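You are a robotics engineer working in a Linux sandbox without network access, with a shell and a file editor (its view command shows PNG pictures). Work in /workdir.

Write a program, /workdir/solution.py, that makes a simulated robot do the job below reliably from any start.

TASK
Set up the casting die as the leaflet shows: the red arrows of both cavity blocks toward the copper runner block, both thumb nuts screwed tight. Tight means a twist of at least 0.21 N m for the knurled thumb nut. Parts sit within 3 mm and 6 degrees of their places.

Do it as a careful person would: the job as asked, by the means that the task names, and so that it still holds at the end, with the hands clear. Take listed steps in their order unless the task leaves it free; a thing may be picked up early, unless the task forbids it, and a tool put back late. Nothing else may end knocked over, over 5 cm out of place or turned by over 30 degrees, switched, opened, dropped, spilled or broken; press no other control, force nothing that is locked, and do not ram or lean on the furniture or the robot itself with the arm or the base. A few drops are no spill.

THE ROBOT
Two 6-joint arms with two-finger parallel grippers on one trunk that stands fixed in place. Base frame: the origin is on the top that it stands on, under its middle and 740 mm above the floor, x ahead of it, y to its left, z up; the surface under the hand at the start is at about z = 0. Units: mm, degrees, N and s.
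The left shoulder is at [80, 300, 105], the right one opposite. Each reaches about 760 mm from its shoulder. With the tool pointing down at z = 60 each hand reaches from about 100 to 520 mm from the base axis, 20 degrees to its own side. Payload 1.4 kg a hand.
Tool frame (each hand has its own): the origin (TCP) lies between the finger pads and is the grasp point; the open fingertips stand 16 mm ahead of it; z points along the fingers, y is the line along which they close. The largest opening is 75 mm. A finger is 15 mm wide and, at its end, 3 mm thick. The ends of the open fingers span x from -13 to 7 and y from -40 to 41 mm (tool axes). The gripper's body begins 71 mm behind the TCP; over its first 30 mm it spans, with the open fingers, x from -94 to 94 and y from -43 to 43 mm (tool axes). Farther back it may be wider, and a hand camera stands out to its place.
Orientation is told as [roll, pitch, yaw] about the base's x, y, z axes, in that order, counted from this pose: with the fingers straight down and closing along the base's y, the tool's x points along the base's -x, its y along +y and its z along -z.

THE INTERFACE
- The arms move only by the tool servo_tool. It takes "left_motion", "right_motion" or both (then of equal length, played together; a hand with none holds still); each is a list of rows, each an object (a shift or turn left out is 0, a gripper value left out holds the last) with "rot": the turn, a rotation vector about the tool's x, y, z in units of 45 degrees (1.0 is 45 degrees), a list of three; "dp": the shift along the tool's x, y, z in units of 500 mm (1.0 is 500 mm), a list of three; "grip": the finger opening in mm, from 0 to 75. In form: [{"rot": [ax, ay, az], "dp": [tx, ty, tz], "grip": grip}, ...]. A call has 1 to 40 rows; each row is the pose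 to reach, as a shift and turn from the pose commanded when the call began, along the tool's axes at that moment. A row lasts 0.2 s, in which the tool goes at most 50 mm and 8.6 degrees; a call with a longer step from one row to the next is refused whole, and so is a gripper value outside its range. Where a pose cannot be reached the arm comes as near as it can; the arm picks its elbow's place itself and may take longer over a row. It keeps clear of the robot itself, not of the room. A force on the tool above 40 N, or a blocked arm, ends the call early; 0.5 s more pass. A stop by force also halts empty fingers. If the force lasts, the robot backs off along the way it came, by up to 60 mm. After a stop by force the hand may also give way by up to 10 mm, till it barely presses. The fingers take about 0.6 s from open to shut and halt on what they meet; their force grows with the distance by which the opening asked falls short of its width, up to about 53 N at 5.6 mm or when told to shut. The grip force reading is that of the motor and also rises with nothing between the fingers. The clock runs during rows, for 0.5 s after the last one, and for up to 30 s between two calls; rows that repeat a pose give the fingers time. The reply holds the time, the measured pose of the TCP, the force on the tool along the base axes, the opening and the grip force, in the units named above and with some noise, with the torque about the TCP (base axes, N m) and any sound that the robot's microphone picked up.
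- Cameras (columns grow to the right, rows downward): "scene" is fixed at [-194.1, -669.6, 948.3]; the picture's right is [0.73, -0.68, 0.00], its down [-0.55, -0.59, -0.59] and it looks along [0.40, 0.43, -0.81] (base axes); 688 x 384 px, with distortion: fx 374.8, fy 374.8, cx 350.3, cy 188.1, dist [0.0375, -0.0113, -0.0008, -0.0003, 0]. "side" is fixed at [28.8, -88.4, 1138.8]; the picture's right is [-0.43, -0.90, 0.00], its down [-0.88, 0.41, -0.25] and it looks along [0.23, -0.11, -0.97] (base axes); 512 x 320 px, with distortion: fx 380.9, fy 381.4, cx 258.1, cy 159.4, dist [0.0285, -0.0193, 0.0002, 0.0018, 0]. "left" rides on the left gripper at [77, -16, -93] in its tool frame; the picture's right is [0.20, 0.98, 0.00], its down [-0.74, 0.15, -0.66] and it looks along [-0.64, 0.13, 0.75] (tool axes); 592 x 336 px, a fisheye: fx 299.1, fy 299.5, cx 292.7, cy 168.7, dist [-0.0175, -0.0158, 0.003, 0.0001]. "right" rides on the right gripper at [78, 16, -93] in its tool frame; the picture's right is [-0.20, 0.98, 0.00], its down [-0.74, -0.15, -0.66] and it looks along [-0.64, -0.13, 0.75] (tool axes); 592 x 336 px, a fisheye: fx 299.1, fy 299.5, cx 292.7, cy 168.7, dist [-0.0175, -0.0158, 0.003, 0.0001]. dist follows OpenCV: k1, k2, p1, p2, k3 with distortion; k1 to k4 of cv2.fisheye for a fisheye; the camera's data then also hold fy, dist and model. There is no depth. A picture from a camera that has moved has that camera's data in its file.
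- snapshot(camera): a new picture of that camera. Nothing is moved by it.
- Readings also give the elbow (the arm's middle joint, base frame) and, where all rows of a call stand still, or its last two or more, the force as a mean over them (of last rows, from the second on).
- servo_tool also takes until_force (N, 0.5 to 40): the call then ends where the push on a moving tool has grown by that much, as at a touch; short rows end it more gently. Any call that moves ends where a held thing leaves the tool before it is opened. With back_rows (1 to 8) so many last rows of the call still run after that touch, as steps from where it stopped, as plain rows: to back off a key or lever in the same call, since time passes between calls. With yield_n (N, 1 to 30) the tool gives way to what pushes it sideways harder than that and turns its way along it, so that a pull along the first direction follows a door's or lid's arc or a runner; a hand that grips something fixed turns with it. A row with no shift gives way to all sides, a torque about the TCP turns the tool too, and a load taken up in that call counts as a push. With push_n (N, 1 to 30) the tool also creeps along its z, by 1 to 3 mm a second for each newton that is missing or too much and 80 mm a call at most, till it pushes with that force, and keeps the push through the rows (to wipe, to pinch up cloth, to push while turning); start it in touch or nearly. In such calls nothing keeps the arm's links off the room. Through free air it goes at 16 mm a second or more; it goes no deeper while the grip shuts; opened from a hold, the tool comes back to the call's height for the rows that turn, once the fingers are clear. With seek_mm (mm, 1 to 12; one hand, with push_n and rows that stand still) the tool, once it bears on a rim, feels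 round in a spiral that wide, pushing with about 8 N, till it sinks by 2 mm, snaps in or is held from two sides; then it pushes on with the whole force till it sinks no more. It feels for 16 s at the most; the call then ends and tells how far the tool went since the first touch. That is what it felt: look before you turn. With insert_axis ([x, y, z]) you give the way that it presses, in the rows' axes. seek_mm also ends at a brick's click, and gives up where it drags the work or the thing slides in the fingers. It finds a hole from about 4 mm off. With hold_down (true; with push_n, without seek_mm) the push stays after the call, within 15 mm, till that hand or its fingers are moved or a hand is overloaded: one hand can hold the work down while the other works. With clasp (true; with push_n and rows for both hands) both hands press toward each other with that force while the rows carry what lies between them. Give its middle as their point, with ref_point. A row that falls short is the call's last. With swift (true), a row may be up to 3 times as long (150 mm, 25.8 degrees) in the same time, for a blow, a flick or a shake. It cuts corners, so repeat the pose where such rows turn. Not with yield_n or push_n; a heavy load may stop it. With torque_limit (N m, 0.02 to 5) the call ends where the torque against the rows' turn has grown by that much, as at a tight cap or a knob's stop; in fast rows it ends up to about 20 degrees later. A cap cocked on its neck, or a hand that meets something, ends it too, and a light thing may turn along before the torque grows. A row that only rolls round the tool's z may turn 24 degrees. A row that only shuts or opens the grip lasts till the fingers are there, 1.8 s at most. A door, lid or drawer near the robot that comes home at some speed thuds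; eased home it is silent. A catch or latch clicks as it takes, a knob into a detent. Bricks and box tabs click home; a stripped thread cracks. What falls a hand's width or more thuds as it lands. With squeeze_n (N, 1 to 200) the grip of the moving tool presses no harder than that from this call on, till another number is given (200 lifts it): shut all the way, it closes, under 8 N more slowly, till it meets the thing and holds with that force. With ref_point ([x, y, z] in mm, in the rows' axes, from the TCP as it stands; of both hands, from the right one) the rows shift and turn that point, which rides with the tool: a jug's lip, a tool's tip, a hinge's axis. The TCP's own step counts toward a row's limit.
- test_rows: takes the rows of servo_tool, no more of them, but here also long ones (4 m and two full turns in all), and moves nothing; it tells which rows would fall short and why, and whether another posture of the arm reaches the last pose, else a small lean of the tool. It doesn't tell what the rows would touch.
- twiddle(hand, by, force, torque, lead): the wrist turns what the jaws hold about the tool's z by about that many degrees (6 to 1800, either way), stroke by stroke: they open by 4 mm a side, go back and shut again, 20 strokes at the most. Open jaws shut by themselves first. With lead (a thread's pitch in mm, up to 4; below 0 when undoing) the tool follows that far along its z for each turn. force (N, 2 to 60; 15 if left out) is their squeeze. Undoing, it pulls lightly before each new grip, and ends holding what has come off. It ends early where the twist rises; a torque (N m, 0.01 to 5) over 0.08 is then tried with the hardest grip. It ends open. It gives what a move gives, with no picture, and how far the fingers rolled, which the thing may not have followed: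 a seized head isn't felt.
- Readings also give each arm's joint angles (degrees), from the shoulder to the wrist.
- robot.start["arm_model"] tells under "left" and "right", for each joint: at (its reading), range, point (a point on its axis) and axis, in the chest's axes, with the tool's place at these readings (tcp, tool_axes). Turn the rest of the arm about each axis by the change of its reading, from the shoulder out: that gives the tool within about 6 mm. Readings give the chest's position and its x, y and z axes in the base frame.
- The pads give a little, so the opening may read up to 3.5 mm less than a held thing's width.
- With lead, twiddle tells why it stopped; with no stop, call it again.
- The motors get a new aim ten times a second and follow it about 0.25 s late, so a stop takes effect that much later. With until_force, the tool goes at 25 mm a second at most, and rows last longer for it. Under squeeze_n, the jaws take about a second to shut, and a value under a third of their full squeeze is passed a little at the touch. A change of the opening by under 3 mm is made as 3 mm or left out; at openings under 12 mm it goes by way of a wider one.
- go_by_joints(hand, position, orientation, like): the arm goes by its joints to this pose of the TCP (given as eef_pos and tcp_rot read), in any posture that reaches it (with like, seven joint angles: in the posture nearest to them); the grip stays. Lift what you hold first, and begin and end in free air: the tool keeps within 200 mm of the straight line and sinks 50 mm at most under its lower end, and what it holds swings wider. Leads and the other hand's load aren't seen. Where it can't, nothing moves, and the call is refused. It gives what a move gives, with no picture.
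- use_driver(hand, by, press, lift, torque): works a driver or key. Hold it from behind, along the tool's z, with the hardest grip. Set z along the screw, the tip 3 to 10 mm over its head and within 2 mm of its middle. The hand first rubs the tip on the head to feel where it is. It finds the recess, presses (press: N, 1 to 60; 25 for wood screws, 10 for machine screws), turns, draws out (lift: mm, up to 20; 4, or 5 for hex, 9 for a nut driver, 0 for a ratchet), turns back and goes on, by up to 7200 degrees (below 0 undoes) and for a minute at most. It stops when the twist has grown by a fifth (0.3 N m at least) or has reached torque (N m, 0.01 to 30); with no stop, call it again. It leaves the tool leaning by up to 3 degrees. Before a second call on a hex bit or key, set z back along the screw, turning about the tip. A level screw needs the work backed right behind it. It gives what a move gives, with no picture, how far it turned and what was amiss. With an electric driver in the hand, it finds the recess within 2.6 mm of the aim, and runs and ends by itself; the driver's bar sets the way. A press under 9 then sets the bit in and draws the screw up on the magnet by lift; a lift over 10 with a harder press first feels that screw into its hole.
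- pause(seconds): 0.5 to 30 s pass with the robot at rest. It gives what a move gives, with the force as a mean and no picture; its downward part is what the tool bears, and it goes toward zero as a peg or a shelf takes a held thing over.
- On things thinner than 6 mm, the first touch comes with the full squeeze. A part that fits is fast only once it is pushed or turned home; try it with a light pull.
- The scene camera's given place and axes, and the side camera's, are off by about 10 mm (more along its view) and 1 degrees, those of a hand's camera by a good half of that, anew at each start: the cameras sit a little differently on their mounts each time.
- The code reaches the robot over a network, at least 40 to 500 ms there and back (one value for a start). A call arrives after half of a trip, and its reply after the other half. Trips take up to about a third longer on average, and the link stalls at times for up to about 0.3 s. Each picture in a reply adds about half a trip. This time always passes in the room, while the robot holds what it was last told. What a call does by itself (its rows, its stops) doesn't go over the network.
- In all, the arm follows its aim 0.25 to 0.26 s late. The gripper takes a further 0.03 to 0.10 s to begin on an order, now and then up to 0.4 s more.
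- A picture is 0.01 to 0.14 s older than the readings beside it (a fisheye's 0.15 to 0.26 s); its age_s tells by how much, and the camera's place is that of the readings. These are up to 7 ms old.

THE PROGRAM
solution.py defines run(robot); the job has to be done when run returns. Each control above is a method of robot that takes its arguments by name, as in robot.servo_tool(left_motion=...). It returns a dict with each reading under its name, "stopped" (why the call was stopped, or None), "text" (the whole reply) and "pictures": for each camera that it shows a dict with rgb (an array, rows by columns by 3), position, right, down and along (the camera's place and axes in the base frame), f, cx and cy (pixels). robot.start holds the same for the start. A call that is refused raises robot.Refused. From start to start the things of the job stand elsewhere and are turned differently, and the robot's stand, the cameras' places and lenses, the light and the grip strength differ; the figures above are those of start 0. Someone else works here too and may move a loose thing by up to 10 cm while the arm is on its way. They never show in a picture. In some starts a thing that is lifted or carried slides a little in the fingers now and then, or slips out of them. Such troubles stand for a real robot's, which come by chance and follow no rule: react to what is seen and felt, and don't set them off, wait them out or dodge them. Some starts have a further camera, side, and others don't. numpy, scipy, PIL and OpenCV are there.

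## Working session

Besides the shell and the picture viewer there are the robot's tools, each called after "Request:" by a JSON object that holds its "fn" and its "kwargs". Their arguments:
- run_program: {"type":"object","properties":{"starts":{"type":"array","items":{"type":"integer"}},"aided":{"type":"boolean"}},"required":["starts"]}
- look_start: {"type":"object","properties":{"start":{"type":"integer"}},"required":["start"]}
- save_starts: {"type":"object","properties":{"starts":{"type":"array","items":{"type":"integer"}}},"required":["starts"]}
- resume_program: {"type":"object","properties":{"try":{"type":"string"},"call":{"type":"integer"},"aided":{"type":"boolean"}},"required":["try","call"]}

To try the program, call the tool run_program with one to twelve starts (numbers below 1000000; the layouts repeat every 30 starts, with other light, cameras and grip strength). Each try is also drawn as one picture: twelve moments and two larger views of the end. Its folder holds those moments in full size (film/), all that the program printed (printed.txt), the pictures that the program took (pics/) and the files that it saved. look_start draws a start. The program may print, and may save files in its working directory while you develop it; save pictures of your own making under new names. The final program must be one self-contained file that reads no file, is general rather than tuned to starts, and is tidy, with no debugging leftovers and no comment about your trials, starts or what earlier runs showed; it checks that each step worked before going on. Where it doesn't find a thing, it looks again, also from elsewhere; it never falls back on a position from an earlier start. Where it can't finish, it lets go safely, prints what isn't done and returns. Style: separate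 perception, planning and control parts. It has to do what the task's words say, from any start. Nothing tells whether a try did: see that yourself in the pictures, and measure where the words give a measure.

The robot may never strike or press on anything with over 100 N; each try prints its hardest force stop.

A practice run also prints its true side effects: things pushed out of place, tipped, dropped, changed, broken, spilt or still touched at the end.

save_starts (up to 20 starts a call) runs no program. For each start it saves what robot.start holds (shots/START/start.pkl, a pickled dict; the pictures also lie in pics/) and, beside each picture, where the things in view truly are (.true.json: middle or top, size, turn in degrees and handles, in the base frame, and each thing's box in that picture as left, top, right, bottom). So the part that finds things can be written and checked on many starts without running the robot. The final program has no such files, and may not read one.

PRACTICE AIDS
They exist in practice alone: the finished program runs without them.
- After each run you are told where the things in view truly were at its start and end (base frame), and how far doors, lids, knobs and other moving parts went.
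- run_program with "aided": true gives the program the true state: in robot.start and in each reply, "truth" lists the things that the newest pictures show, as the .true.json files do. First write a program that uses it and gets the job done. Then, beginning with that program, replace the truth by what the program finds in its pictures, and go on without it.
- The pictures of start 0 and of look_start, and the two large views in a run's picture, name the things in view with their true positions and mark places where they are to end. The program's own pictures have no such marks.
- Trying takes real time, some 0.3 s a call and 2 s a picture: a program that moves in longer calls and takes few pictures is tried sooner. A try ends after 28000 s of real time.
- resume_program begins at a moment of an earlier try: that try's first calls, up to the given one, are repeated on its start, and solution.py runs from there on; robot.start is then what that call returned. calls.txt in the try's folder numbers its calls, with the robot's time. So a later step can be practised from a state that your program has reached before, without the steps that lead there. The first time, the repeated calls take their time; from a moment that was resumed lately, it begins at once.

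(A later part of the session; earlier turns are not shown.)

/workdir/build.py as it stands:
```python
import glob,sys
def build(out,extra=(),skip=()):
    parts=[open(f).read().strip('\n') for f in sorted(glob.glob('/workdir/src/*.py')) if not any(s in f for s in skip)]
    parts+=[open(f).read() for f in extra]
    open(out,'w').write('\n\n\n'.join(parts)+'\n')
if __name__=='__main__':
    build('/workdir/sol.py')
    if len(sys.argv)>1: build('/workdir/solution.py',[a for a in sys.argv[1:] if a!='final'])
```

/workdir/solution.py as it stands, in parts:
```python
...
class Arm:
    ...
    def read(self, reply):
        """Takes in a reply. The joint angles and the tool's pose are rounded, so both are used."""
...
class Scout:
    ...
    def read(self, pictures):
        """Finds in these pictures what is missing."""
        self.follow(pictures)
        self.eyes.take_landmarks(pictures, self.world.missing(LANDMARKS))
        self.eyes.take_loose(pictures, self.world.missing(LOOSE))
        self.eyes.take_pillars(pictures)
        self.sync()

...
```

```bash
cd /workdir && cat src/52_planner.py src/60_arm.py
```

```text
# ======================================================================================
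# Planning: grasps and moves
# ======================================================================================

PITCHES = (0, -10, 10, -20, 20, -30, 30, -37, 37, -42)
STEEP_PITCHES = (-46, 46, -53, 53, -60, 60, -75, 75, -90, 90)


@dataclass
class Move:
    """A body's way to a goal in one grip."""
    body: Body
    side: str
    grasp: np.ndarray            # the tool's pose in the body's frame
    goal: np.ndarray
    spin: np.ndarray             # the turn at the goal that makes no difference to the body's looks
    opening: float
    seat: Seat
    cost: float = 0.0
    strain: float = 0.0          # the part of the cost that falls at the goal
    postures: tuple = ()         # the arm's, at both ends

    @property
    def width(self):
        return width_across(self.body.kind, self.grasp)


def width_across(kind, grasp):
    return float(np.abs(grasp[:2, 1]) @ kind.size[:2]) if not kind.round else kind.size[0]


def grasp_of(kind, closing, pitch):
    """The tool's pose in a body's frame. A pitched hand holds it higher, by as much as the fingertips' corners dip."""
    dip = heading(abs(pitch)) @ (kind.bite, 6.7) - kind.bite if pitch in PITCHES else 0.0
    return shift(z=kind.grip_height + max(dip - 0.5, 0)) @ tool_attitude(closing, pitch) @ shift(z=kind.bite - FINGERTIP)


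def lift_for(body):
    return 42.0 if body.kind is PILLAR else 32.0


def cheapest(moves):
    return min(filter(None, moves), key=lambda move: move.cost, default=None)


class Planner:
    """Chooses the arm and the grasp for each part, and free places where a part can change hands."""

    def __init__(self, world, bench, parked):
        self.world, self.bench, self.parked = world, bench, parked
        self.notes = {side: [] for side in SIDES}

    def note(self, side, joints, cost):
        """Keeps what has been learnt about a posture, as a further cost."""
        self.notes[side].append((joints, cost))

    def noted(self, side, joints):
        return [cost for other, cost in self.notes[side] if np.abs(other - joints).max() < 3.5]

    def effort(self, space, tools, gap):
        """What it costs to bring the hand through these poses, or inf, and the posture at the first one."""
        postures = []
        for tool in tools:
            postures.append(self.world.solve(space.side, tool, postures[-1] if postures else None, margin=4.5))
            if postures[-1] is None:
                return np.inf, None
        cramp = 0.0
        for joints in (postures[0], postures[-1]):
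            room, below = space.room(joints, gap)
            if min(room, below) < 1.5:
                return np.inf, None
            cramp = max(cramp, 12 / room + max(0, 5 - below) / 2 + max(0, 12 - space.chain.slack(joints)) ** 2 / 30)
        joints, tool = postures[0], tools[0]
        reach = space.chain.radius(tool[:3, 3]) / 200 + max(0, 72 - joints[2]) / 12 + max(0, joints[2] - 125) / 8
        slant = (180 - tilt_of(tool)) / 24 + abs(tool[2, 1]) * 30 + abs(joints[5]) / 200
        return cramp + reach + slant + sum(self.noted(space.side, joints)), joints

    def best_turn(self, space, kind, poses, grasp, gap):
        """Of the grasps that look alike, the cheapest for a body that goes through these poses: cost, posture, grasp."""
        grasps = [spin @ grasp for spin in kind.equivalents(np.eye(4))]
        options = [(*self.effort(space, [pose @ grasp for pose in poses], gap), grasp) for grasp in grasps
                   if abs((poses[0] @ grasp)[2, 1]) < 0.2 and (poses[0] @ grasp)[2, 2] < -0.6]
        return min(options, key=lambda option: option[0], default=(np.inf, None, None))

    def direct(self, body, pose, goal, seat=None, pitches=PITCHES):
        """The best move that takes a body from a pose to a goal in one grip, or None."""
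        kind, best, lift = body.kind, None, shift(z=lift_for(body))
        if max(tilt_of(pose), tilt_of(goal)) > 20:
            pitches = PITCHES + STEEP_PITCHES
        elif seat and kind is NUT:
            pitches = (0,)
        way_in = [goal] + ([goal @ shift(*point) for point in seat.lane[::-1]] if seat else [lift @ goal])
        closings = kind.closings
        if not seat and not kind.round and kind.size[0] < OPEN - 5:
            closings = np.arange(0, kind.period, 90)
        for side in sorted(SIDES, key=lambda side: self.world.chains[side].radius(pose[:3, 3])):
            space = Space(self.world, self.bench, side, body, self.parked)
            for spare, pitch, closing in itertools.product((20, 11), pitches, closings):
                cost = (spare < 20) + 3 * (closing not in kind.closings)
                slant = sum(abs(abs(pitch) - tilt_of(end)) for end in (pose, goal)) / 24
                bound = best.cost if best else np.inf
                if cost + slant + 3 > bound:
                    continue
                grasp = grasp_of(kind, closing, pitch)
                width = width_across(kind, grasp)
                opening = min(width + spare, OPEN)
                taking, start, take = self.best_turn(space, kind, [pose, lift @ pose], grasp, opening)
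                if cost + taking + 1.5 < bound:
                    strain, end, leave = self.best_turn(space, kind, way_in, grasp, width + 10)
                    if cost + taking + strain < bound:
                        best = Move(body, side, take, goal, leave @ inverse(take), opening, seat, cost + taking + strain,
                                    strain, (start, end))
        return best

    def free_places(self, body, toward, count=14):
        """Places on the bare bench with room round them, those near a point first."""
        reach = length(body.kind.size[:2]) / 2
        places = self.bench.bare(reach + 15)[:, :2]
        others = np.vstack([apply(self.world.pose(other), other.kind.shape.probes)
                            for other in self.world.bodies if other is not body] + [self.world.trunk.probes])
        places = places[places[:, 0] > 60]
        room = cdist(places, others[:, :2]).min(axis=1) - reach
        places, room = places[room > 18], room[room > 18]
        chosen = []
        for index in np.argsort(np.linalg.norm(places - toward[:2], axis=1) - 4 * np.minimum(room, 45)):
            if len(chosen) < count and all(length(places[index] - other) > 45 for other in chosen):
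                chosen.append(places[index])
        return chosen

    def relay(self, body, goal, seat, most_strain):
        """A move to a free place from which the body can be taken to its seat, or None."""
        kind, pose = body.kind, self.world.pose(body)
        for place in self.free_places(body, np.array([230.0, (pose[1, 3] + 2 * goal[1, 3]) / 3])):
            moves = []
            for yaw in [0] if kind.round else np.arange(0, kind.period, 45):
                first = self.direct(body, pose, flat(*place, yaw))
                second = first and self.direct(body, first.goal, goal, seat, PITCHES[:3])
                if second and second.strain < most_strain:
                    moves.append(replace(first, cost=first.cost + second.cost))
            if moves:
                return cheapest(moves)
        return None

    def aside(self, body):
        """A move that stands a body upright on a free place near it, or None."""
        pose = self.world.pose(body)
        for place in self.free_places(body, np.array([280.0, pose[1, 3]]), 8):
            move = length(place - pose[:2, 3]) > 40 and self.direct(body, pose, flat(*place, yaw_of(pose)))
            if move and move.strain < 9:
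                return move
        return None

    def half_up(self, body):
        """A move that lays a toppled body aslant, turned so that it can be stood up from there; or None."""
        kind, pose = body.kind, self.world.pose(body)
        for place in self.free_places(body, np.array([280.0, pose[1, 3]]), 8):
            moves = []
            for yaw in range(0, 360, 45):
                first = self.direct(body, pose, kind.resting(kind.rests[-1], *place, yaw))
                second = first and self.direct(body, first.goal, flat(*place, 0))
                if second:
                    moves.append(replace(first, cost=first.cost + second.cost))
            if moves:
                return cheapest(moves)
        return None

    def set_down(self, body, side):
        """A move that sets a held body on a free place."""
        kind, tool = body.kind, self.world.pose(side)
        grasp = inverse(self.world.pose(body)) @ tool
        space, lift = Space(self.world, self.bench, side, body, self.parked), shift(z=lift_for(body))
        for rest in kind.rests:
            for place in self.free_places(body, tool[:3, 3], 40):
                stops = [kind.resting(rest, *place, yaw) for yaw in range(0, 360, 30)]
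                spins = kind.equivalents(np.eye(4)) if any(rest) else [np.eye(4)]
                options = [(self.effort(space, [stop @ spin @ grasp, lift @ stop @ spin @ grasp], width_across(kind, grasp) + 10)[0],
                            stop, spin) for stop in stops for spin in spins if abs((stop @ spin @ grasp)[2, 1]) < 0.3]
                cost, stop, spin = min(options, key=lambda option: option[0], default=(np.inf, None, None))
                if cost < 12:
                    return Move(body, side, grasp, stop, spin, OPEN, None)
        raise Trouble(f"there is no place to set the {kind.name} down")

    def neighbours(self, body, within):
        """The loose bodies near a body, the nearest first."""
        gaps = {other: cdist(*(apply(self.world.pose(each), each.kind.shape.probes) for each in (body, other))).min()
                for other in self.world.bodies if other is not body and other.kind in LOOSE and not other.fitted}
        return sorted((other for other in gaps if gaps[other] < within), key=gaps.get)

    def riders(self, plate):
        """The bodies that stand on the plate."""
        return [body for body in self.neighbours(plate, 25)
                if apply(self.world.pose(body), body.kind.shape.corners)[:, 2].min() > PLATE.size[2] / 2]

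    def toward(self, body, goal, seat, direct):
        """The next move of a body toward a seat: the direct one, unless the arm would work under needless strain."""
        if tilt_of(self.world.pose(body)) > 20:
            return self.aside(body) or self.half_up(body)
        if body.kind is PLATE and self.riders(body):
            return self.aside(self.riders(body)[0])
        if body.kind is PILLAR:
            seated = (self.direct(other, self.world.pose(other), goal, seat) for other in self.world.of_kind(PILLAR) if other.fitted)
            return direct or cheapest(seated) or self.relay(body, goal, seat, np.inf)
        easiest = direct and self.direct(body, goal, goal, seat)
        if direct and (not easiest or direct.strain < easiest.strain + 3):
            return direct
        return self.relay(body, goal, seat, direct.strain - 2 if direct else np.inf) or direct

    def next_move(self, bodies, seats):
        """The next move toward filling one of these seats with one of these bodies."""
        goals = {seat: self.world.pose(self.world.of_kind(BOLSTER)[0]) @ seat.pose for seat in seats}
        direct = {(body, seat): tilt_of(self.world.pose(body)) < 20 and self.direct(body, self.world.pose(body), goals[seat], seat)
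                  for body, seat in itertools.product(bodies, seats)}

        def cost(pair):
            return direct[pair].cost if direct[pair] else 22 + length((self.world.pose(pair[0]) - goals[pair[1]])[:3, 3]) / 100

        pairs = min((list(zip(bodies, order)) for order in itertools.permutations(seats, len(bodies))),
                    key=lambda pairs: sum(map(cost, pairs)))
        for body, seat in sorted(direct, key=lambda pair: (pair not in pairs, cost(pair))):
            move = self.toward(body, goals[seat], seat, direct[body, seat])
            if move:
                return move
        for neighbour in itertools.chain(*(self.neighbours(body, 45) for body in bodies)):
            move = self.aside(neighbour)
            if move:
                return move
        raise Stuck(f"no way is found to take the {bodies[0].kind.name} to its place")
# ======================================================================================
# Control: one arm
# ======================================================================================

DITHER = np.array([0.55, 1.25, -1.05, 0.7, 0.9, 0.85])
DROOP = np.array([0.0, 0.22, 0.15, 0, 0, 0])
STIFFNESS = np.array([80, 80, 80, 10, 10, 10]) * RAD    # N m a degree
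JOINT_FRICTION_TORQUE = 0.06                            # what the reading shows of it in a roll, N m
FULL_SQUEEZE = 200
MOST_ROWS = 40
DOWN = np.array([0.0, 0.0, -1.0])


class Arm:
    """Plays joint paths through servo_tool and keeps track of what was commanded.

    `aim` is the last command and `goal` the readings that it was meant to bring about. They differ
    by how far the joints give way to the load's `weight`, to a `push`, and by their `droop`.
    After a move that fell short the arm is `adrift`: its last command is known only roughly.
    """

    def __init__(self, robot, side):
        self.robot, self.side = robot, side
        self.chain = Chain(robot.start, side)
        self.read(robot.start)
        self.aim, self.goal, self.droop = self.joints.copy(), self.joints.copy(), DROOP.copy()
        self.push, self.adrift = np.zeros(3), False
        self.bear(0.0)

    def call(self, control, **arguments):
        try:
            self.read(getattr(self.robot, control)(**arguments))
        except self.robot.Refused as refusal:
            self.goal = self.joints.copy()
            raise Trouble(f"a move of the {self.side} arm was refused: {refusal}") from refusal

    def read(self, reply):
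        """Takes in a reply. The joint angles and the tool's pose are rounded, so both are used."""
        joints = np.array(reply[f"{self.side}_joint angles"])[MOVING_JOINTS]
        self.reading = shift(*reply[f"{self.side}_eef_pos"])
        self.reading[:3, :3] = Rotation.from_euler("xyz", reply[f"{self.side}_tcp_rot"], degrees=True).as_matrix()
        self.reading = self.reading @ TOOL_DOWN
        pose, twists = self.chain.forward(joints)
        weights = np.array([0.5, 0.5, 0.5, 1, 1, 1])
        design = np.vstack([adjoint(inverse(pose)) @ twists * weights[:, None], np.eye(6)])
        misfit = np.concatenate([to_twist(inverse(pose) @ self.reading) * weights, np.zeros(6)])
        self.joints = joints + np.linalg.lstsq(design, misfit, rcond=None)[0]
        self.gap, self.squeeze = reply[f"{self.side}_finger_gap"], reply[f"{self.side}_finger_force"]
        self.force, self.torque = reply[f"{self.side}_contact_force"], reply[f"{self.side}_ft_torque"]
        self.reply = reply

    @property
    def posture(self):
        """The joint angles, and how far each trails its command."""
        return self.joints.copy(), self.goal - self.joints

    def bear(self, weight, point=(0, 0, 0)):
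        """Tells about what the load weighs, and where its foot is in the tool's frame."""
        self.weight, self.weight_doubt, self.point = weight, (0.3 * weight) ** 2, point

    def give(self, joints, force):
        """How far the joints give way to a force on the load."""
        pose, twists = self.chain.forward(joints)
        moments = twists[:3] / RAD + np.cross(twists[3:].T, apply(pose, self.point)).T
        return force @ moments / 1000 / STIFFNESS

    def command_for(self, joints, push):
        return joints - self.droop + self.give(joints, push - self.weight * DOWN)

    def learn(self):
        """Puts what the arm lacks after coming to rest in free air down to its load and its droop."""
        lack, pattern = self.joints - self.goal, self.give(self.joints, DOWN)
        gain = pattern / (0.25 * FRICTION_LAG) ** 2
        self.weight_doubt /= 1 + self.weight_doubt * gain @ pattern
        more = self.weight_doubt * gain @ lack
        self.weight += more
        self.droop += 0.2 * (lack - more * pattern)

    def jump(self, joints):
        """Goes by go_by_joints, after which the commanded pose is known again."""
        target = self.chain.pose(joints)
        angles = Rotation.from_matrix((target @ TOOL_DOWN)[:3, :3]).as_euler("xyz", degrees=True)
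        self.call("go_by_joints", hand=self.side, position=target[:3, 3].tolist(), orientation=angles.tolist(),
                  like=np.insert(joints, 2, 0.0).tolist())
        self.aim, self.goal, self.adrift = np.array(joints), np.array(joints), False

    def realign(self):
        """To be called in free air."""
        if self.adrift:
            with contextlib.suppress(Trouble):
                self.jump(self.goal)

    def rows(self, path, grip=None):
        start, twists = inverse(self.chain.pose(self.aim)), [np.zeros(6)]
        for joints in path:
            twist = to_twist(start @ self.chain.pose(joints))
            if length(twist[3:] - twists[-1][3:]) > 180:
                twist[3:] *= 1 - 360 / length(twist[3:])
            twists.append(twist)
        extra = {} if grip is None else {"grip": float(np.clip(grip, 0, OPEN))}
        return [{"dp": (twist[:3] / 500).tolist(), "rot": (twist[3:] / 45).tolist(), **extra} for twist in twists[1:]]

    def falls_short(self, path, grip):
        """The rows of a path that the robot would not finish, since it keeps clear of itself."""
        if all(joints[2] < 112 and length(self.chain.pose(joints)[:2, 3]) > 190 for joints in path):
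            return []
        picked = np.unique(np.linspace(0, len(path) - 1, MOST_ROWS).round().astype(int))
        text = self.robot.test_rows(**{f"{self.side}_motion": self.rows(np.array(path)[picked], grip)})["text"]
        return [picked[int(row) - 1] for rows in re.findall(r"short: row ([\d, ]+)", text) for row in re.findall(r"\d+", rows)]

    def hampering(self, joints, gap):
        """What that costs at and just over a posture: nothing, some if the tremor has to be cut there, or inf."""
        column = [self.chain.solve(shift(z=height) @ self.chain.pose(joints), joints, margin=-20) for height in (36, 18)]
        column = [posture for posture in column if posture is not None] + [joints]
        high = raised(joints, 1)
        way = [*np.linspace(self.aim, high, 12)[1:], *np.linspace(high, column[0], 10)[1:-1]]
        slight, full = ([posture + sign * size * DITHER for posture in column for sign in (1, -1)] for size in (0.9, 2.5))
        first = min((row for row in self.falls_short(way + slight + full, gap) if row >= len(way)), default=None)
        return 0.0 if first is None else np.inf if first < len(way + slight) else 4.0

    def play(self, path, grip=None, **options):
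        """Commands these postures, one a row; returns whether all of them were played."""
        path = [*self.chain.steps(self.aim, path[0], 48)[:-1], *path]
        for first in range(0, len(path), MOST_ROWS):
            piece = path[first:first + MOST_ROWS]
            self.call("servo_tool", **{f"{self.side}_motion": self.rows(piece, grip)}, **options)
            if self.reply["stopped"]:
                self.aim, self.goal = self.joints.copy(), self.joints.copy()
                return False
            if "out of reach" in self.reply["text"]:
                self.aim, self.goal, self.adrift = self.command_for(self.joints, self.push), self.joints.copy(), True
                raise Trouble(f"the {self.side} arm fell short of a pose")
            self.aim = np.array(piece[-1])
        return True

    def play_any(self, paths, goal, push, grip, **options):
        """Plays the first of these paths to a goal that the robot would finish."""
        path = next((path for path in paths if not self.falls_short(path, grip)), None)
        if path is None:
            raise Trouble(f"the {self.side} arm would meet the robot itself")
        self.goal, self.push = np.array(goal), np.array(push, float)
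        return self.play(path, grip, **options)

    def travel(self, corners, grip=None, push=(0, 0, 0), stride=30):
        """Goes briskly by these postures; each joint is led by as much as its friction holds it back."""
        path = []
        for start, end in zip([self.goal, *corners], corners):
            lead = np.clip((end - start) / 0.5, -1, 1) * FRICTION_LAG * 0.9
            path += [self.command_for(joints, np.array(push)) + lead for joints in self.chain.steps(start, end, stride)]
        return self.play_any([path + path[-1:] * 4], corners[-1], push, grip)

    def creep(self, corners, stride=2.5, shake=1.7, fading=12, push=(0, 0, 0), stay=0, grip=None, **options):
        """Goes slowly by these postures while a small tremor, which fades at the end, undoes the friction.

        Meanwhile the push changes to `push`; then the tremor goes on for `stay` rows.
        """
        path, goal = [], [self.goal, *corners][-1]
        for start, end in zip([self.goal, *corners], corners):
            path += list(self.chain.steps(start, end, stride))
        path += [goal] * max(int(length(self.push - push) / 1.5) + 1 - len(path), 0)
        path = [self.command_for(*row) for row in zip(path, np.linspace(self.push, push, len(path) + 1)[1:])]
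        sizes = np.concatenate([np.full(len(path) + stay, shake), np.linspace(shake, 0.6, fading), [0] * (1 + 2 * (0 < fading < 8))])
        path += path[-1:] * (len(sizes) - len(path))
        tremors = (np.outer(np.minimum(sizes, most) * (-1) ** np.arange(len(sizes)), DITHER) for most in (shake, 1.3, 0.8, 0))
        return self.play_any((path + tremor for tremor in tremors), goal, push, grip, **options)

    def grip(self, opening, squeeze=FULL_SQUEEZE):
        return self.play([self.aim] * 2, opening, squeeze_n=squeeze)
```

```bash
cd /workdir && cat src/62_hand.py src/64_fitting.py src/66_screwing.py
```

```text
# ======================================================================================
# Control: one hand
# ======================================================================================

NUDGED = np.array([1.5, 1.5, 0.05, 0.05, 0.05, 1.5])
IN_HAND = np.array([1.2, 0.3, 1.2, 0.7, 2.5, 0.7])
IN_SEAT = np.array([0.5, 0.5, 0.25, 0.3, 0.3, 0.5])


class Hand:
    """An arm with its camera: it looks, takes parts and puts them down."""

    def __init__(self, arm, world, eyes, bench):
        self.arm, self.side, self.world, self.eyes, self.bench = arm, arm.side, world, eyes, bench
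        self.load, self.held_gap = None, 0.0

    def sync(self):
        self.world.set_posture(self.side, *self.arm.posture)

    def picture(self):
        data = self.arm.robot.snapshot(camera=self.side)["pictures"][self.side]
        picture = Picture(data, self.side, self.arm.posture, self.arm.gap)
        self.eyes.enter(picture)
        return picture

    def look(self, *bodies):
        """Takes a picture and follows these bodies in it, and those round them."""
        self.last = self.picture()
        eye = self.world.camera(self.side)[0][:3, 3]
        others = [body for body in self.world.bodies
                  if body not in bodies and length(self.world.pose(body)[:3, 3] - eye) < 260 + body.kind.size[0] / 2]
        self.last.shown = self.eyes.follow(self.last, [*others, *bodies])
        return self.last.shown

    def make_sure_of(self, body):
        if not self.look(body).get(body, True) and not body.fitted:
            raise Trouble(f"the {body.kind.name} isn't where it was", body)

    def posture_for(self, tool, near=True):
        joints = self.world.solve(self.side, tool, self.arm.goal if near else None, margin=1.0)
        if joints is None:
            raise Trouble(f"the {self.side} arm can't reach a pose")
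        return joints

    def holding(self, pose):
        """The tool's pose at which the load is at this pose."""
        return pose @ inverse(self.world.pose(self.load)) @ self.world.pose(self.side)

    @property
    def carried(self):
        """The load's shape and its pose in the hand, or None."""
        return self.load and (self.load.kind.shape, inverse(self.holding(np.eye(4))))

    def check(self, finished):
        self.sync()
        if self.load and self.arm.gap < self.held_gap - 4:
            body, self.load = self.load, None
            self.arm.bear(0.0)
            raise Trouble(f"the {body.kind.name} slipped out of the hand", body)
        if not finished:
            raise Trouble(f"the {self.side} arm was stopped: {self.arm.reply['stopped']}")

    def fly(self, joints, opening=None):
        """Goes to a posture by a free way."""
        self.arm.realign()
        gap = max(self.arm.gap, opening or 0)
        corners = Space(self.world, self.bench, self.side).route(self.arm.goal, joints, gap, self.carried)
        if corners is None:
            raise Trouble(f"there is no free way for the {self.side} arm")
        self.check(self.arm.travel(corners, opening))
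        self.arm.realign()

    def ease(self, *tools, **manner):
        """Goes slowly through these poses of the tool, in straight lines."""
        corners, start = [], self.world.true_forward(self.side, self.arm.goal)[0]
        for tool in tools:
            twist = to_twist(inverse(start) @ tool)
            count = 1 + int(max(length(twist[:3]) / 15, length(twist[3:]) / 2.5))
            corners += [self.posture_for(start @ from_twist(twist * (k + 1) / count)) for k in range(count)]
            start = tool
        self.check(self.arm.creep(corners, **manner))

    def settle(self, *tools, stride=3.0):
        """Like `ease`, for a pose in free air; what the arm then lacks tells how much it droops."""
        self.ease(*tools, stride=stride, shake=1.9, fading=18)
        self.arm.learn()

    def take(self, move):
        """Grips the move's body and lifts it."""
        world, body = self.world, move.body

        def above(height):
            return shift(z=height) @ world.pose(body) @ move.grasp

        self.fly(self.posture_for(above(lift_for(body)), near=False), move.opening)
        world.shake(body, IN_SEAT if body.fitted else NUDGED)
        self.make_sure_of(body)
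        self.settle(above(body.kind.size[2] - body.kind.grip_height + body.kind.bite + 9), stride=4)
        self.make_sure_of(body)
        for _ in range(3):
            self.settle(above(0))
            self.look(body)
            miss = to_twist(inverse(above(0)) @ world.pose(self.side))
            if np.all(np.abs(miss[:3]) < (1.2, 2.0, 1.5)):
                break
        if np.any(np.abs(miss[:3]) > (3.5, 4.5, 3.5)):
            raise Trouble(f"the {self.side} hand doesn't get to the {body.kind.name}")
        self.check(self.arm.grip(0))
        if not -4.5 < self.arm.gap - move.width < 2:
            raise Trouble(f"the fingers closed to {self.arm.gap} mm on the {body.kind.name}")
        lifted = above(lift_for(body))
        tool = world.pose(self.side)
        world.put(body, tool @ from_twist(-miss * (1, 0, 1, 0, 1, 0)) @ inverse(move.grasp), self.side, IN_HAND, tool)
        self.load, self.held_gap = body, self.arm.gap
        self.arm.bear(body.kind.weight, inverse(move.grasp)[:3, 3])
        self.ease(lifted, stride=3, fading=2)

    def see_load(self, *others):
        """Looks where the load is in the hand; it may have slid."""
        if not self.look(self.load, *others).get(self.load, True):
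            raise Trouble(f"the {self.load.kind.name} isn't seen in the hand")

    def release(self, parent, pose, deviation):
        """Takes all strain off the load, lets go of it where it stands and draws back."""
        body, self.load = self.load, None
        self.arm.bear(0.0)
        self.arm.goal = self.arm.joints.copy()
        self.check(self.arm.creep([], shake=1.4, fading=5))
        self.check(self.arm.grip(self.arm.gap + 10))
        self.world.put(body, pose, parent, deviation)

    def back_off(self):
        """After a trouble: eases an empty grip and rises straight up till the hand is in free air."""
        self.sync()
        if np.abs(self.arm.joints - self.arm.goal).max() > 2.5:
            self.arm.goal = self.arm.joints.copy()
        if not self.load and self.arm.squeeze > 3:
            self.arm.grip(self.arm.gap + 11)
        space = Space(self.world, self.bench, self.side)
        start = self.world.pose(self.side)
        for height in range(0, 100, 10):
            joints = self.world.solve(self.side, shift(z=height) @ start, self.arm.goal, margin=1.0)
            if joints is None:
                height -= 10
                break
            if min(space.room(joints, self.arm.gap, self.carried)) > 16:
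                break
        if height > 0:
            self.ease(shift(z=height) @ start, stride=3, fading=2)

    def put_down(self, move):
        """Sets the load on the bench."""
        body, goal = self.load, move.goal @ move.spin
        self.fly(self.posture_for(self.holding(shift(z=lift_for(body)) @ goal), near=False))
        self.see_load()
        self.ease(self.holding(goal), push=2 * DOWN, fading=0, stay=2)
        off = (self.world.pose(body) - goal)[:2, 3]
        self.release(None, shift(*off) @ move.goal, ON_BENCH * (0.3, 0.3, 1, 1, 1, 0.5))
        self.ease(shift(z=lift_for(body)) @ self.world.pose(self.side), stride=4, fading=2)
        self.look(body)
# ======================================================================================
# Control: fitting a part into the die
# ======================================================================================


class Fitting:
    """Brings the part that a hand holds into its seat."""

    def __init__(self, hand, move):
        self.hand, self.world, self.body, self.seat, self.spin = hand, hand.world, move.body, move.seat, move.spin
        self.die = self.world.of_kind(BOLSTER)[0]

    @property
    def frame(self):
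        return self.world.pose(self.die) @ self.seat.pose

    def tool_for(self, pose):
        return self.hand.holding(self.frame @ pose @ self.spin)

    def offset(self):
        """The twist by which the part is off its seat."""
        return to_twist(inverse(self.frame) @ self.world.pose(self.body) @ inverse(self.spin))

    def hover_for(self, stages):
        first = stages[0]
        x = self.seat.lane[-1][0] or first.place[0]
        return Stage((x, first.place[1], self.seat.lane[-1][2]), first.lean).pose

    def ways(self):
        """The variants of the seat's stages that the arm can play, the roomiest first."""
        hand, rated = self.hand, []
        space = Space(self.world, hand.bench, hand.side)
        for variant in self.seat.variants:
            for share in (1.0, 0.6, 0.0):
                stages = [stage.mapped(variant, share) for stage in self.seat.stages]
                postures = [self.world.solve(hand.side, self.tool_for(pose), hand.arm.goal, margin=3.5)
                            for pose in (self.hover_for(stages), stages[0].pose)]
                if all(joints is not None for joints in postures):
                    room = min(*space.room(postures[1], hand.arm.gap), 8)
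                    if room > 1 or not share:
                        rated.append((30 * share + room + min(hand.arm.chain.slack(postures[0]), 15) / 3, stages))
                        break
        return [stages for _, stages in sorted(rated, key=lambda pair: -pair[0])[:4]]

    def approach(self):
        hand = self.hand
        hand.fly(hand.posture_for(self.tool_for(shift(*self.seat.lane[0])), near=False))
        hand.see_load(self.die)
        hand.settle(*(self.tool_for(shift(*point)) for point in self.seat.lane[:-1]), stride=4)

    def attempt(self, stages):
        """One try at the fit; returns whether the part went in."""
        hand, hover = self.hand, self.hover_for(stages)
        hand.ease(self.tool_for(shift(*self.seat.lane[-1])), stride=3, fading=0)
        for _ in range(3):
            hand.settle(self.tool_for(hover))
            hand.see_load(self.die)
            if np.all(np.abs(self.offset() - to_twist(hover))[:3] < (1.2, 1.2, 2.5)):
                break
        for stage in stages:
            hand.ease(self.tool_for(stage.pose), push=self.frame[:3, :3] @ stage.push, stay=stage.stay, stride=2,
                      fading=2 * (stage is stages[-1]))
            if stage is stages[-1]:
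                hand.see_load(self.die)
            if self.offset()[2] > stage.ceiling:
                return False
        return length(self.offset()[:2]) < 3

    def insert(self):
        self.approach()
        for stages in itertools.islice(itertools.cycle(self.ways()), 6):
            if self.attempt(stages):
                return
        raise Trouble(f"the {self.body.kind.name} doesn't go in")

    def let_go(self):
        """Lets go of the part, which from now on counts as a piece of the die."""
        height = self.offset()[2] if self.body.kind is NUT else 0.0
        self.hand.release(self.die, self.frame @ shift(z=height) @ self.spin, IN_SEAT)
        self.seat.body, self.body.fitted = self.body, True

    def leave(self):
        """Lets go and draws back; returns whether the part is seen in its place."""
        hand, out = self.hand, self.tool_for(shift(z=self.seat.lane[0][2]))
        self.let_go()
        hand.ease(out, stride=4, fading=2)
        return hand.look(self.body).get(self.body, True)
# ======================================================================================
# Control: screwing a nut down
# ======================================================================================

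THREAD_PITCH = 1.25
ROLL_STEP = 7.0
LIGHT_SQUEEZE, HARD_SQUEEZE = 11, 46
TIGHT, SURELY_TIGHT = 0.21, 0.32    # N m


class Screwing:
    """Turns a nut that is on its stud, stroke by stroke.

    The pads slip round the nut at about 0.01 N m for each newton of squeeze, so they act as a clutch.
    """

    def __init__(self, hand, seat):
        self.hand, self.arm, self.world, self.seat, self.nut = hand, hand.arm, hand.world, seat, seat.body
        self.twist = 0.0

    @property
    def frame(self):
        return self.world.pose(self.nut.parent) @ self.seat.pose

    @property
    def height(self):
        return (inverse(self.frame) @ self.world.pose(self.nut))[2, 3]

    def tool_for(self, yaw, lift=0.0):
        return self.frame @ shift(z=self.height + lift - 2) @ grasp_of(NUT, yaw, 0)

    def sweep(self):
        """The yaws and postures of the longest clockwise stroke round the nut."""
        side, space = self.hand.side, Space(self.world, self.hand.bench, self.hand.side, self.nut)
        ahead = self.arm.chain.bearing(self.frame[:3, 3]) - yaw_of(self.frame)
        runs = [[]]
        for yaw in ahead + np.arange(128, -129, -ROLL_STEP):
            joints = self.world.solve(side, self.tool_for(yaw), runs[-1][-1][1] if runs[-1] else None, margin=5)
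            if joints is not None and space.room(joints, NUT.size[0] + 14)[0] > 3:
                runs[-1].append((yaw, joints))
            else:
                runs.append([])
        longest = max(runs, key=len)
        if len(longest) < 5:
            raise Trouble(f"the {side} hand has no room to turn the nut")
        return [yaw for yaw, _ in longest], [joints for _, joints in longest]

    @property
    def at_nut(self):
        return length((self.world.pose(self.hand.side) - self.tool_for(0))[:3, 3]) < 12

    def look(self):
        self.world.shake(self.nut, np.array([0, 0, 1.0, 0, 0, 0]))
        self.hand.look(self.nut)

    def reach(self):
        """Brings the open fingers round the nut."""
        yaws, _ = self.sweep()
        yaw = yaws[len(yaws) // 2]
        self.hand.fly(self.hand.posture_for(self.tool_for(yaw, 36), near=False), NUT.size[0] + 14)
        self.look()
        self.hand.settle(self.tool_for(yaw, 22))
        self.look()
        self.hand.settle(self.tool_for(yaw))

    def leave(self):
        if self.at_nut:
            self.hand.ease(shift(z=36) @ self.world.pose(self.hand.side), stride=4, fading=2)

    def wind_back(self):
        """Turns the open hand to the start of a stroke; returns the stroke's postures."""
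        _, postures = self.sweep()
        nearest = np.abs(np.array(postures) - self.arm.goal).max(axis=1).argmin()
        self.hand.check(self.arm.travel(postures[nearest::-1], stride=6.1 * ROLL_STEP))
        self.hand.settle()
        self.look()
        return postures

    def turn(self, postures):
        """Turns through these postures; returns the twist that is felt at the end, or None if the pads let go."""
        finished = self.arm.travel(postures[1:], push=DOWN, stride=6.1 * ROLL_STEP)
        self.hand.sync()
        if not finished:
            return None
        lag = self.arm.goal - self.arm.joints + self.arm.give(self.arm.goal, DOWN)
        by_lag = STIFFNESS * lag @ (postures[-1] - postures[-2]) / ROLL_STEP
        return (by_lag + self.arm.torque[2] - JOINT_FRICTION_TORQUE) / 2

    def let_go(self):
        self.hand.check(self.arm.grip(NUT.size[0] + 11))

    def stroke(self):
        """One light stroke; returns how far that takes a free nut down."""
        postures = self.wind_back()
        self.hand.check(self.arm.grip(0, LIGHT_SQUEEZE))
        self.turn(postures)
        self.let_go()
        return (len(postures) - 1) * ROLL_STEP / 360 * THREAD_PITCH

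    def run_down(self):
        """Runs the nut down to just above its washer."""
        spare = self.height + 6
        while self.height > 2.1:
            spare -= self.stroke()
            if spare < 0:
                raise Trouble("the nut doesn't run down")

    def snug(self):
        self.look()
        left = self.height + 0.6
        while left > 0:
            left -= self.stroke()

    def tighten(self):
        """Turns with a hard grip till a firm twist is felt twice."""
        felt = []
        for squeeze in (HARD_SQUEEZE,) * 3 + (FULL_SQUEEZE,) * 3:
            postures = self.wind_back()
            self.hand.check(self.arm.grip(0, squeeze))
            for first in range(0, len(postures) - 3, 3):
                twist = self.turn(postures[first:first + 4])
                if twist is None:
                    break
                felt.append(twist)
                self.twist = sorted([0.0] + felt[-4:])[-2]
                if self.twist > SURELY_TIGHT:
                    break
            self.let_go()
            if self.twist > SURELY_TIGHT:
                return
        if self.twist < TIGHT:
            raise Trouble("the nut doesn't get tight")
```

```bash
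cd /workdir && cat src/68_scout.py src/70_job.py; cat dev/rec.py dev/dbg.py dev/noscrew.py
```

```text
# ======================================================================================
# Control: looking round
# ======================================================================================

# Poses to look from, the inner ones first: bearing (outward), radius, height, roll (outward), pitch.
VIEWS = [(-10, 220, 150, 0, 0), (-30, 330, 190, 0, -15), (-30, 200, 145, -60, 0), (-70, 200, 145, -40, 0),
         (0, 200, 145, -110, 0), (0, 200, 145, -60, 0), (0, 200, 145, 110, 0), (15, 200, 145, 60, 0),
         (35, 330, 190, 0, -15), (60, 290, 145, -110, 0), (90, 290, 145, -110, 0), (60, 330, 190, 0, -15),
         (75, 200, 145, 60, 0)]
MORE_VIEWS = [(bearing, radius, 135, roll, pitch) for bearing in (-55, -20, 15, 50, 85)
              for radius, roll, pitch in ((240, 30, 0), (420, -20, -20))]
PARKINGS = [(bearing, 170, 150, 0, 0) for bearing in (45, 30, 15, 0)]


class Scout:
    """Moves the hands' cameras about to find things, and keeps the idle arm out of the way."""

    def __init__(self, hands, world, eyes, bench):
        self.hands, self.world, self.eyes, self.bench = hands, world, eyes, bench
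        self.parked = {side: self.posture(side, PARKINGS[-1]) for side in SIDES}

    def posture(self, side, view):
        bearing, radius, height, roll, pitch = view
        chain, outward = self.world.chains[side], 1 if side == "left" else -1
        return chain.solve(chain.polar(bearing * outward, radius, height, roll * outward, pitch))

    def park(self, side):
        if np.abs(self.hands[side].arm.goal - self.parked[side]).max() > 1:
            self.hands[side].fly(self.parked[side])

    def hand(self, side):
        """A hand to work with, once the other one is parked."""
        self.park(opposite(side))
        return self.hands[side]

    def survey(self):
        """Looks over the whole bench. Close looks at the die then tell each arm's errors, so that small things can be placed."""
        pictures = self.sweep()
        self.eyes.take_landmarks(pictures, LANDMARKS)
        self.chart(pictures)
        places = [self.world.pose(body)[:3, 3] for kind in LANDMARKS for body in self.world.of_kind(kind)]
        close = [picture for side in SIDES for place in places[:1] for picture in self.look_round(place, side)]
        self.eyes.take_landmarks(close, LANDMARKS)
        self.world.loosen(4)
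        self.read(close + pictures)
        self.follow(close + pictures)
        self.chart(close + pictures)
        self.search(LANDMARKS + LOOSE + (PILLAR,))

    def sweep(self):
        """Pictures from all round with both hands, keeping to where the bench has been seen to reach."""
        pictures = []
        for side, hand in self.hands.items():
            hand.arm.jump(self.parked[side])
            hand.sync()
        for side, hand in self.hands.items():
            for view in VIEWS:
                joints = self.posture(side, view)
                if Space(self.world, self.bench, side).room_along([hand.arm.goal, joints, joints], OPEN, None, 15) > 15:
                    hand.check(hand.arm.travel([joints]))
                    pictures.append(hand.picture())
                    self.bench.take(pictures[-1], self.world)
            self.park(side)
        return pictures

    def chart(self, pictures):
        """Maps the bench afresh and chooses where the arms wait."""
        self.bench.forget()
        for picture in pictures:
            self.eyes.enter(picture)
            self.bench.take(picture, self.world)
        self.bench.find_clutter(self.world)
        self.sync()
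        for side in SIDES:
            space = Space(self.world, self.bench, side)
            self.parked[side] = max((self.posture(side, view) for view in PARKINGS), key=lambda joints: space.room(joints, OPEN)[0])

    def sync(self):
        for hand in self.hands.values():
            hand.sync()

    def follow(self, pictures):
        for picture in pictures:
            self.eyes.enter(picture)
            picture.shown = self.eyes.follow(picture, self.world.bodies)
        self.sync()

    def read(self, pictures):
        """Finds in these pictures what is missing."""
        self.follow(pictures)
        self.eyes.take_landmarks(pictures, self.world.missing(LANDMARKS))
        self.eyes.take_loose(pictures, self.world.missing(LOOSE))
        self.eyes.take_pillars(pictures)
        self.sync()

    def visit(self, side, postures):
        """The pictures from those of these postures that can be reached."""
        pictures, hand = [], self.hand(side)
        for joints in postures:
            space = Space(self.world, self.bench, side)
            if joints is not None and min(space.room(joints, OPEN)) > 15 and not hand.arm.hampering(joints, OPEN) \
                    and space.route(hand.arm.goal, joints, OPEN):
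                hand.fly(joints, OPEN)
                pictures.append(hand.picture())
        return pictures

    def look_round(self, point, side=None):
        """Pictures of a place from three sides."""
        side = side or min(SIDES, key=lambda side: abs(self.world.chains[side].radius(point) - 280))
        chain, postures = self.world.chains[side], []
        space = Space(self.world, self.bench, side, parked=self.parked)
        for roll in (-75, 0, 75):
            options = (chain.solve(chain.polar(chain.bearing(point), max(chain.radius(point) - back, 190), height, roll * share, pitch))
                       for back, height, share, pitch in itertools.product((0, 70, 150), (115, 150), (1, 0.4), (0, -20)))
            postures.append(next((joints for joints in options if joints is not None and min(space.room(joints, OPEN)) > 15), None))
        return self.visit(side, postures)

    def search(self, kinds, near=None):
        """Looks for the missing things of these kinds: round a place, at the plate, and then all over the bench."""
        places = [] if near is None else [near]
        places += [self.world.pose(plate)[:3, 3] for plate in self.world.of_kind(PLATE) if not plate.fitted]
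        for place in places:
            if self.world.missing(kinds):
                self.read(self.look_round(place))
        for views in (MORE_VIEWS, VIEWS):
            for side in sorted(SIDES, key=lambda side: self.world.chains[side].radius(places[0]) if places else 0):
                if self.world.missing(kinds):
                    self.read(self.visit(side, [self.posture(side, view) for view in views]))
# ======================================================================================
# The job
# ======================================================================================

MOST_TROUBLES = 7


class Job:
    def __init__(self, robot):
        arms = {side: Arm(robot, side) for side in SIDES}
        first = robot.start["pictures"]
        mounts = {side: inverse(arm.reading) @ camera_pose(first[side]) for side, arm in arms.items()}
        self.world = World({side: arm.chain for side, arm in arms.items()}, mounts)
        eyes, bench = Eyes(self.world), Bench()
        self.hands = {side: Hand(arm, self.world, eyes, bench) for side, arm in arms.items()}
        self.scout = Scout(self.hands, self.world, eyes, bench)
        self.planner = Planner(self.world, bench, self.scout.parked)
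        self.steps = leaflet()
        self.nuts = {}
        for side, arm in arms.items():
            eyes.find_fingers(Picture(first[side], side, (arm.joints, np.zeros(6)), arm.gap))

    def do(self):
        self.scout.survey()
        self.work()

    def work(self):
        for seats in self.steps:
            self.persist(self.fill, seats)
        first, second = self.steps[-1]
        for seat, action in ((second, Screwing.snug), (first, Screwing.snug), (first, Screwing.tighten),
                             (second, Screwing.tighten), (first, Screwing.tighten)):
            self.persist(self.screw, seat, action)

    def persist(self, action, *arguments):
        """Does a step; after a trouble it puts things in order and goes on."""
        trouble = None
        for _ in range(MOST_TROUBLES):
            try:
                if trouble:
                    self.recover(trouble)
                return action(*arguments)
            except Stuck:
                raise
            except Trouble as caught:
                print(f"Trouble: {caught}")
                trouble = caught
        raise trouble

    def recover(self, trouble):
        if trouble.lost in self.world.bodies:
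            self.world.lose(trouble.lost)
        self.free_hands()
        if trouble.lost:
            self.scout.search([trouble.lost.kind], trouble.lost.origin[:3, 3])

    def free_hands(self):
        """Draws the hands up out of the work and sets down what they hold."""
        for side, hand in self.hands.items():
            hand.back_off()
            if hand.load:
                self.scout.hand(side).put_down(self.planner.set_down(hand.load, side))

    def loose(self, kind):
        """The bodies of a kind that are not fitted yet; they are looked for if there are none."""
        if all(body.fitted for body in self.world.of_kind(kind)):
            self.scout.search([kind])
        bodies = [body for body in self.world.of_kind(kind) if not body.fitted]
        if not bodies:
            raise Stuck(f"no {kind.name} is found")
        return bodies

    def fill(self, seats):
        """Fills the seats of one step of the leaflet."""
        self.loose(BOLSTER)
        for _ in range(8):
            free = [seat for seat in seats if not seat.body]
            if not free:
                return
            move = self.plan(self.loose(free[0].kind), free)
            try:
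                self.carry_out(move, seats)
            except Trouble as trouble:
                for joints in move.postures if not trouble.lost else ():
                    self.planner.note(move.side, joints, 2.0)
                raise
        raise Trouble(f"the {seats[0].kind.name} doesn't get to its place")

    def plan(self, bodies, seats):
        """The next move that the robot's own guard lets pass."""
        for _ in range(60):
            move, hampered = self.planner.next_move(bodies, seats), False
            for joints in move.postures:
                if not self.planner.noted(move.side, joints):
                    cost = self.scout.hand(move.side).arm.hampering(joints, move.opening)
                    self.planner.note(move.side, joints, cost)
                    hampered |= cost > 0
            if not hampered:
                return move
        raise Trouble(f"the arms can't get at the {bodies[0].kind.name}")

    def carry_out(self, move, seats):
        hand = self.scout.hand(move.side)
        hand.take(move)
        for seat in seats:
            if seat.body is move.body:
                seat.body, move.body.fitted = None, False
        if not move.seat:
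            return hand.put_down(move)
        fitting = Fitting(hand, move)
        fitting.insert()
        if move.body.kind is NUT:
            fitting.let_go()
            self.nuts[move.seat] = Screwing(hand, move.seat)
            self.persist(self.screw, move.seat, Screwing.run_down)
        elif not fitting.leave():
            self.confirm(move.seat)

    def confirm(self, seat):
        """Looks at a seat from other sides; a part that isn't seen there counts as lost."""
        body = seat.body
        pictures = self.scout.look_round(self.world.pose(body)[:3, 3])
        self.scout.follow(pictures)
        verdicts = [picture.shown[body] for picture in pictures if body in picture.shown]
        if verdicts and not any(verdicts):
            seat.body = None
            raise Trouble(f"the {body.kind.name} isn't in its seat", body)

    def screw(self, seat, action):
        screwing = self.nuts[seat]
        if not screwing.at_nut:
            for other in self.nuts.values():
                other.leave()
            self.scout.hand(screwing.hand.side)
            screwing.reach()
        action(screwing)

    def undone(self):
        left = [f"{seat.kind.name} not in place" for seats in self.steps for seat in seats if not seat.body]
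        tight = sum(screwing.twist >= TIGHT for screwing in self.nuts.values())
        return left + ["thumb nut not tight"] * (NUT.count - tight)

    def withdraw(self):
        self.free_hands()
        for side in SIDES:
            self.scout.park(side)


def run(robot):
    job = Job(robot)
    for action in (job.do, job.withdraw):
        try:
            action()
        except Trouble as trouble:
            print(f"Stopped: {trouble}")
    print("Not done: " + ", ".join(job.undone()) if job.undone() else "The die is set up.")
import pickle as _pk, time as _tm, traceback as _tb, zlib as _zl, io as _io
np.set_printoptions(precision=2,suppress=True,linewidth=200)
class _Rec:
    def __init__(s,robot):
        s._r=robot;s.start=robot.start;s.Refused=robot.Refused;s.log=[];s.base=0
    def __getattr__(s,name):
        f=getattr(s._r,name)
        def g(**kw):
            try: o=f(**kw)
            except s.Refused as e:
                s.log.append((name,kw,str(e)));raise
            c=dict(o);c['pictures']={k:{a:(b if a!='rgb' else cv2.imencode('.png',b)[1]) for a,b in p.items()} for k,p in o.get('pictures',{}).items()}
            s.log.append((name,kw,c));return o
        return g
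_R=[None]
class _P(_pk.Pickler):
    def persistent_id(s,o):
        if isinstance(o,_Rec): return ('robot',0)
        if isinstance(o,Picture): return ('none',0)
        if isinstance(o,Kind): return ('g',[k for k,v in globals().items() if v is o and k.isupper()][0])
        if isinstance(o,type) and globals().get(o.__name__) is o and o.__module__==Kind.__module__: return ('g',o.__name__)
class _U(_pk.Unpickler):
    def persistent_load(s,p): return _R[0] if p[0]=='robot' else None if p[0]=='none' else globals()[p[1]]
def save(obj,name):
    n=_R[0].base+len(_R[0].log) if _R[0] else 0
    with open(f'ck_{name}.pkl','wb') as f: _P(f).dump((n,obj))
    return n
def restore(path):
    d=open(path,'rb').read();n,obj=_U(_io.BytesIO(d if d[0]==128 else _zl.decompress(d))).load()
    if _R[0]: _R[0].base=n
    return obj
def draw(hand,name,bodies,scale=2):
    p=hand.last;im=cv2.resize(p.rgb[...,::-1].astype(np.uint8),None,fx=scale,fy=scale,interpolation=cv2.INTER_CUBIC)
    for b in bodies:
        v=hand.world.view(hand.side,b)[0]
        if v[2,3]<10: continue
        for u in Edges(p,b.kind.shape,v,hand.eyes.blockers(p,v,b.kind,b)).pixels: cv2.circle(im,tuple(np.round(((u+.5)*scale-.5)*16).astype(int).tolist()),14,(0,255,0),-1,cv2.LINE_AA,4)
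    cv2.imwrite(f'my_{name}.png',im)
_run=globals().get('run')
def run(robot):
    r=_R[0]=_Rec(robot);t=_tm.process_time()
    try: _run(r)
    except Exception: _tb.print_exc()
    finally:
        _pk.dump((robot.start,r.log),open('log.pkl','wb'));print('cpu',round(_tm.process_time()-t),'calls',r.base+len(r.log))
def _wrap(cls,name,after):
    f=getattr(cls,name)
    def g(s,*a,**k):
        r=f(s,*a,**k);after(s,r,*a,**k);return r
    setattr(cls,name,g)
def _n(): return _R[0].base+len(_R[0].log)
def _fl(x): return '['+' '.join(f'{v:.1f}' for v in x)+']'
_cur=[None]
def _look(s,r,*b):
    if b: draw(s,str(_n()),b)
    L(' ',_n(),'look',sum(r.values()),'/',len(r),' '.join(_ms.get(k,'-') for k in b),'MISS' if b and not r.get(b[0]) else '',_fl(_cur[0].offset()) if _cur[0] else '',f'gap {s.arm.gap} w {s.arm.weight:.1f}')
_ms={}
def _m(s,r,p,b): _ms[b]=f'{r.support:.2f}/{r.seen:.2f}' if r else '-'
_wrap(Eyes,'match',_m)
_hl=Hand.look
def _pre(s,*b):
    f=io.BytesIO();_P(f).dump((0,(s.world,s.side,s.arm.posture,s.arm.gap,b)));open(f'ck_look{_n()+1}.pkl','wb').write(_zl.compress(f.getvalue(),1))
    return _hl(s,*b)
import io
Hand.look=_pre
_wrap(Hand,'look',_look)
def _ease(s,r,*a,**k):
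    if _cur[0] and 'push' in k: L('   ',_n(),'stage',_fl(_cur[0].offset()),_fl(s.arm.force))
_wrap(Hand,'ease',_ease)
def _init(s,r,*a): _cur[0]=s
_wrap(Fitting,'__init__',_init)
_take=Hand.take
def _t(s,m):
    _cur[0]=None;L(_n(),'TAKE',m.body.kind.name,m.side,'pitch',round(180-tilt_of(m.grasp)),'cost',round(m.cost,1),round(m.strain,1),'seat' if m.seat else 'relay',_fl(s.world.pose(m.body)[:3,3]));_take(s,m)
Hand.take=_t
_wrap(Fitting,'attempt',lambda s,r,st:L('  attempt',r,_fl(st[0].lean)))
def L(*a):
    with open('trace.txt','a') as f: print(*a,file=f)
_job=[None]
def _hook(cls,name):
    f=getattr(cls,name)
    def g(s,*a,**k):
        _job[0]=s;save(s,str(_n()));return f(s,*a,**k)
    setattr(cls,name,g)
_hook(Job,'loose')
_rc=Job.recover
def _recover(s,t):
    _cur[0]=None;L(_n(),'TROUBLE',t);print('  at',_n());save((s,t),'t'+str(_n()));return _rc(s,t)
Job.recover=_recover
_wrap(Screwing,'turn',lambda s,r,p:L('   ',_n(),'turn',len(p),r and round(r,2),'h',round(s.height,1),s.arm.torque[2],s.arm.squeeze))
_wrap(Screwing,'__init__',lambda *a:_cur.__setitem__(0,None))
_wrap(Screwing,'tighten',lambda s,r:L(_n(),'TIGHT',round(s.twist,2)))
_wrap(Arm,'hampering',lambda s,r,j,g:r and L(' ',_n(),'hamper',s.side,r,_fl(j)))
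_call=Arm.call
def _c(s,*a,**k):
    _call(s,*a,**k)
    if s.reply['stopped']: L(' ',_n(),'STOPPED',s.reply['stopped'])
    m=re.search(r'out of reach.*?\((.*?)\)',s.reply['text'])
    if m: L(' ',_n(),'SHORT',m[1][:90])
    for l in s.reply['text'].split('\n'):
        if re.search('sound|heard|thud|click',l): L(' ',_n(),'SOUND',l[:90])
Arm.call=_c
Screwing.run_down=Screwing.snug=Screwing.tighten=lambda s:None
def _screw(s,seat,action):
    if action is Screwing.run_down and s.nuts[seat].at_nut: L('  sweep',len(s.nuts[seat].sweep()[0]));s.nuts[seat].leave()
Job.screw=_screw
```

```bash
cd /workdir && python3 build.py dev/rec.py dev/dbg.py && python3 -c "import ast;ast.parse(open('solution.py').read())" && ls -d runs/* 2>/dev/null | tail -3; ls | head -80 | tr '\n' ' '
```

```text
runs/041_start73
runs/041_start79
runs/041_start81
__pycache__ build.py bundle0.py dev e1.py e2.py ed.py geo0.py kin0.py lib0.py lib1.py pics res.sh runs shots sol.py solution.py src start0 t1.py t10.py t11.py t12.py t13.py t14.py t15.py t16.py t17.py t18.py t19.py t2.py t20.py t21.py t22.py t23.py t24.py t25.py t26.py t27.py t28.py t29.py t3.py t30.py t31.py t32.py t33.py t34.py t35.py t36.py t37.py t38.py t39.py t4.py t40.py t41.py t42.py t43.py t44.py t45.py t46.py t47.py t48.py t49.py t5.py t50.py t51.py t52.py t6.py t7.py t8.py t9.py t_list.py tl.py tools_montage.py v vis0.py 
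```

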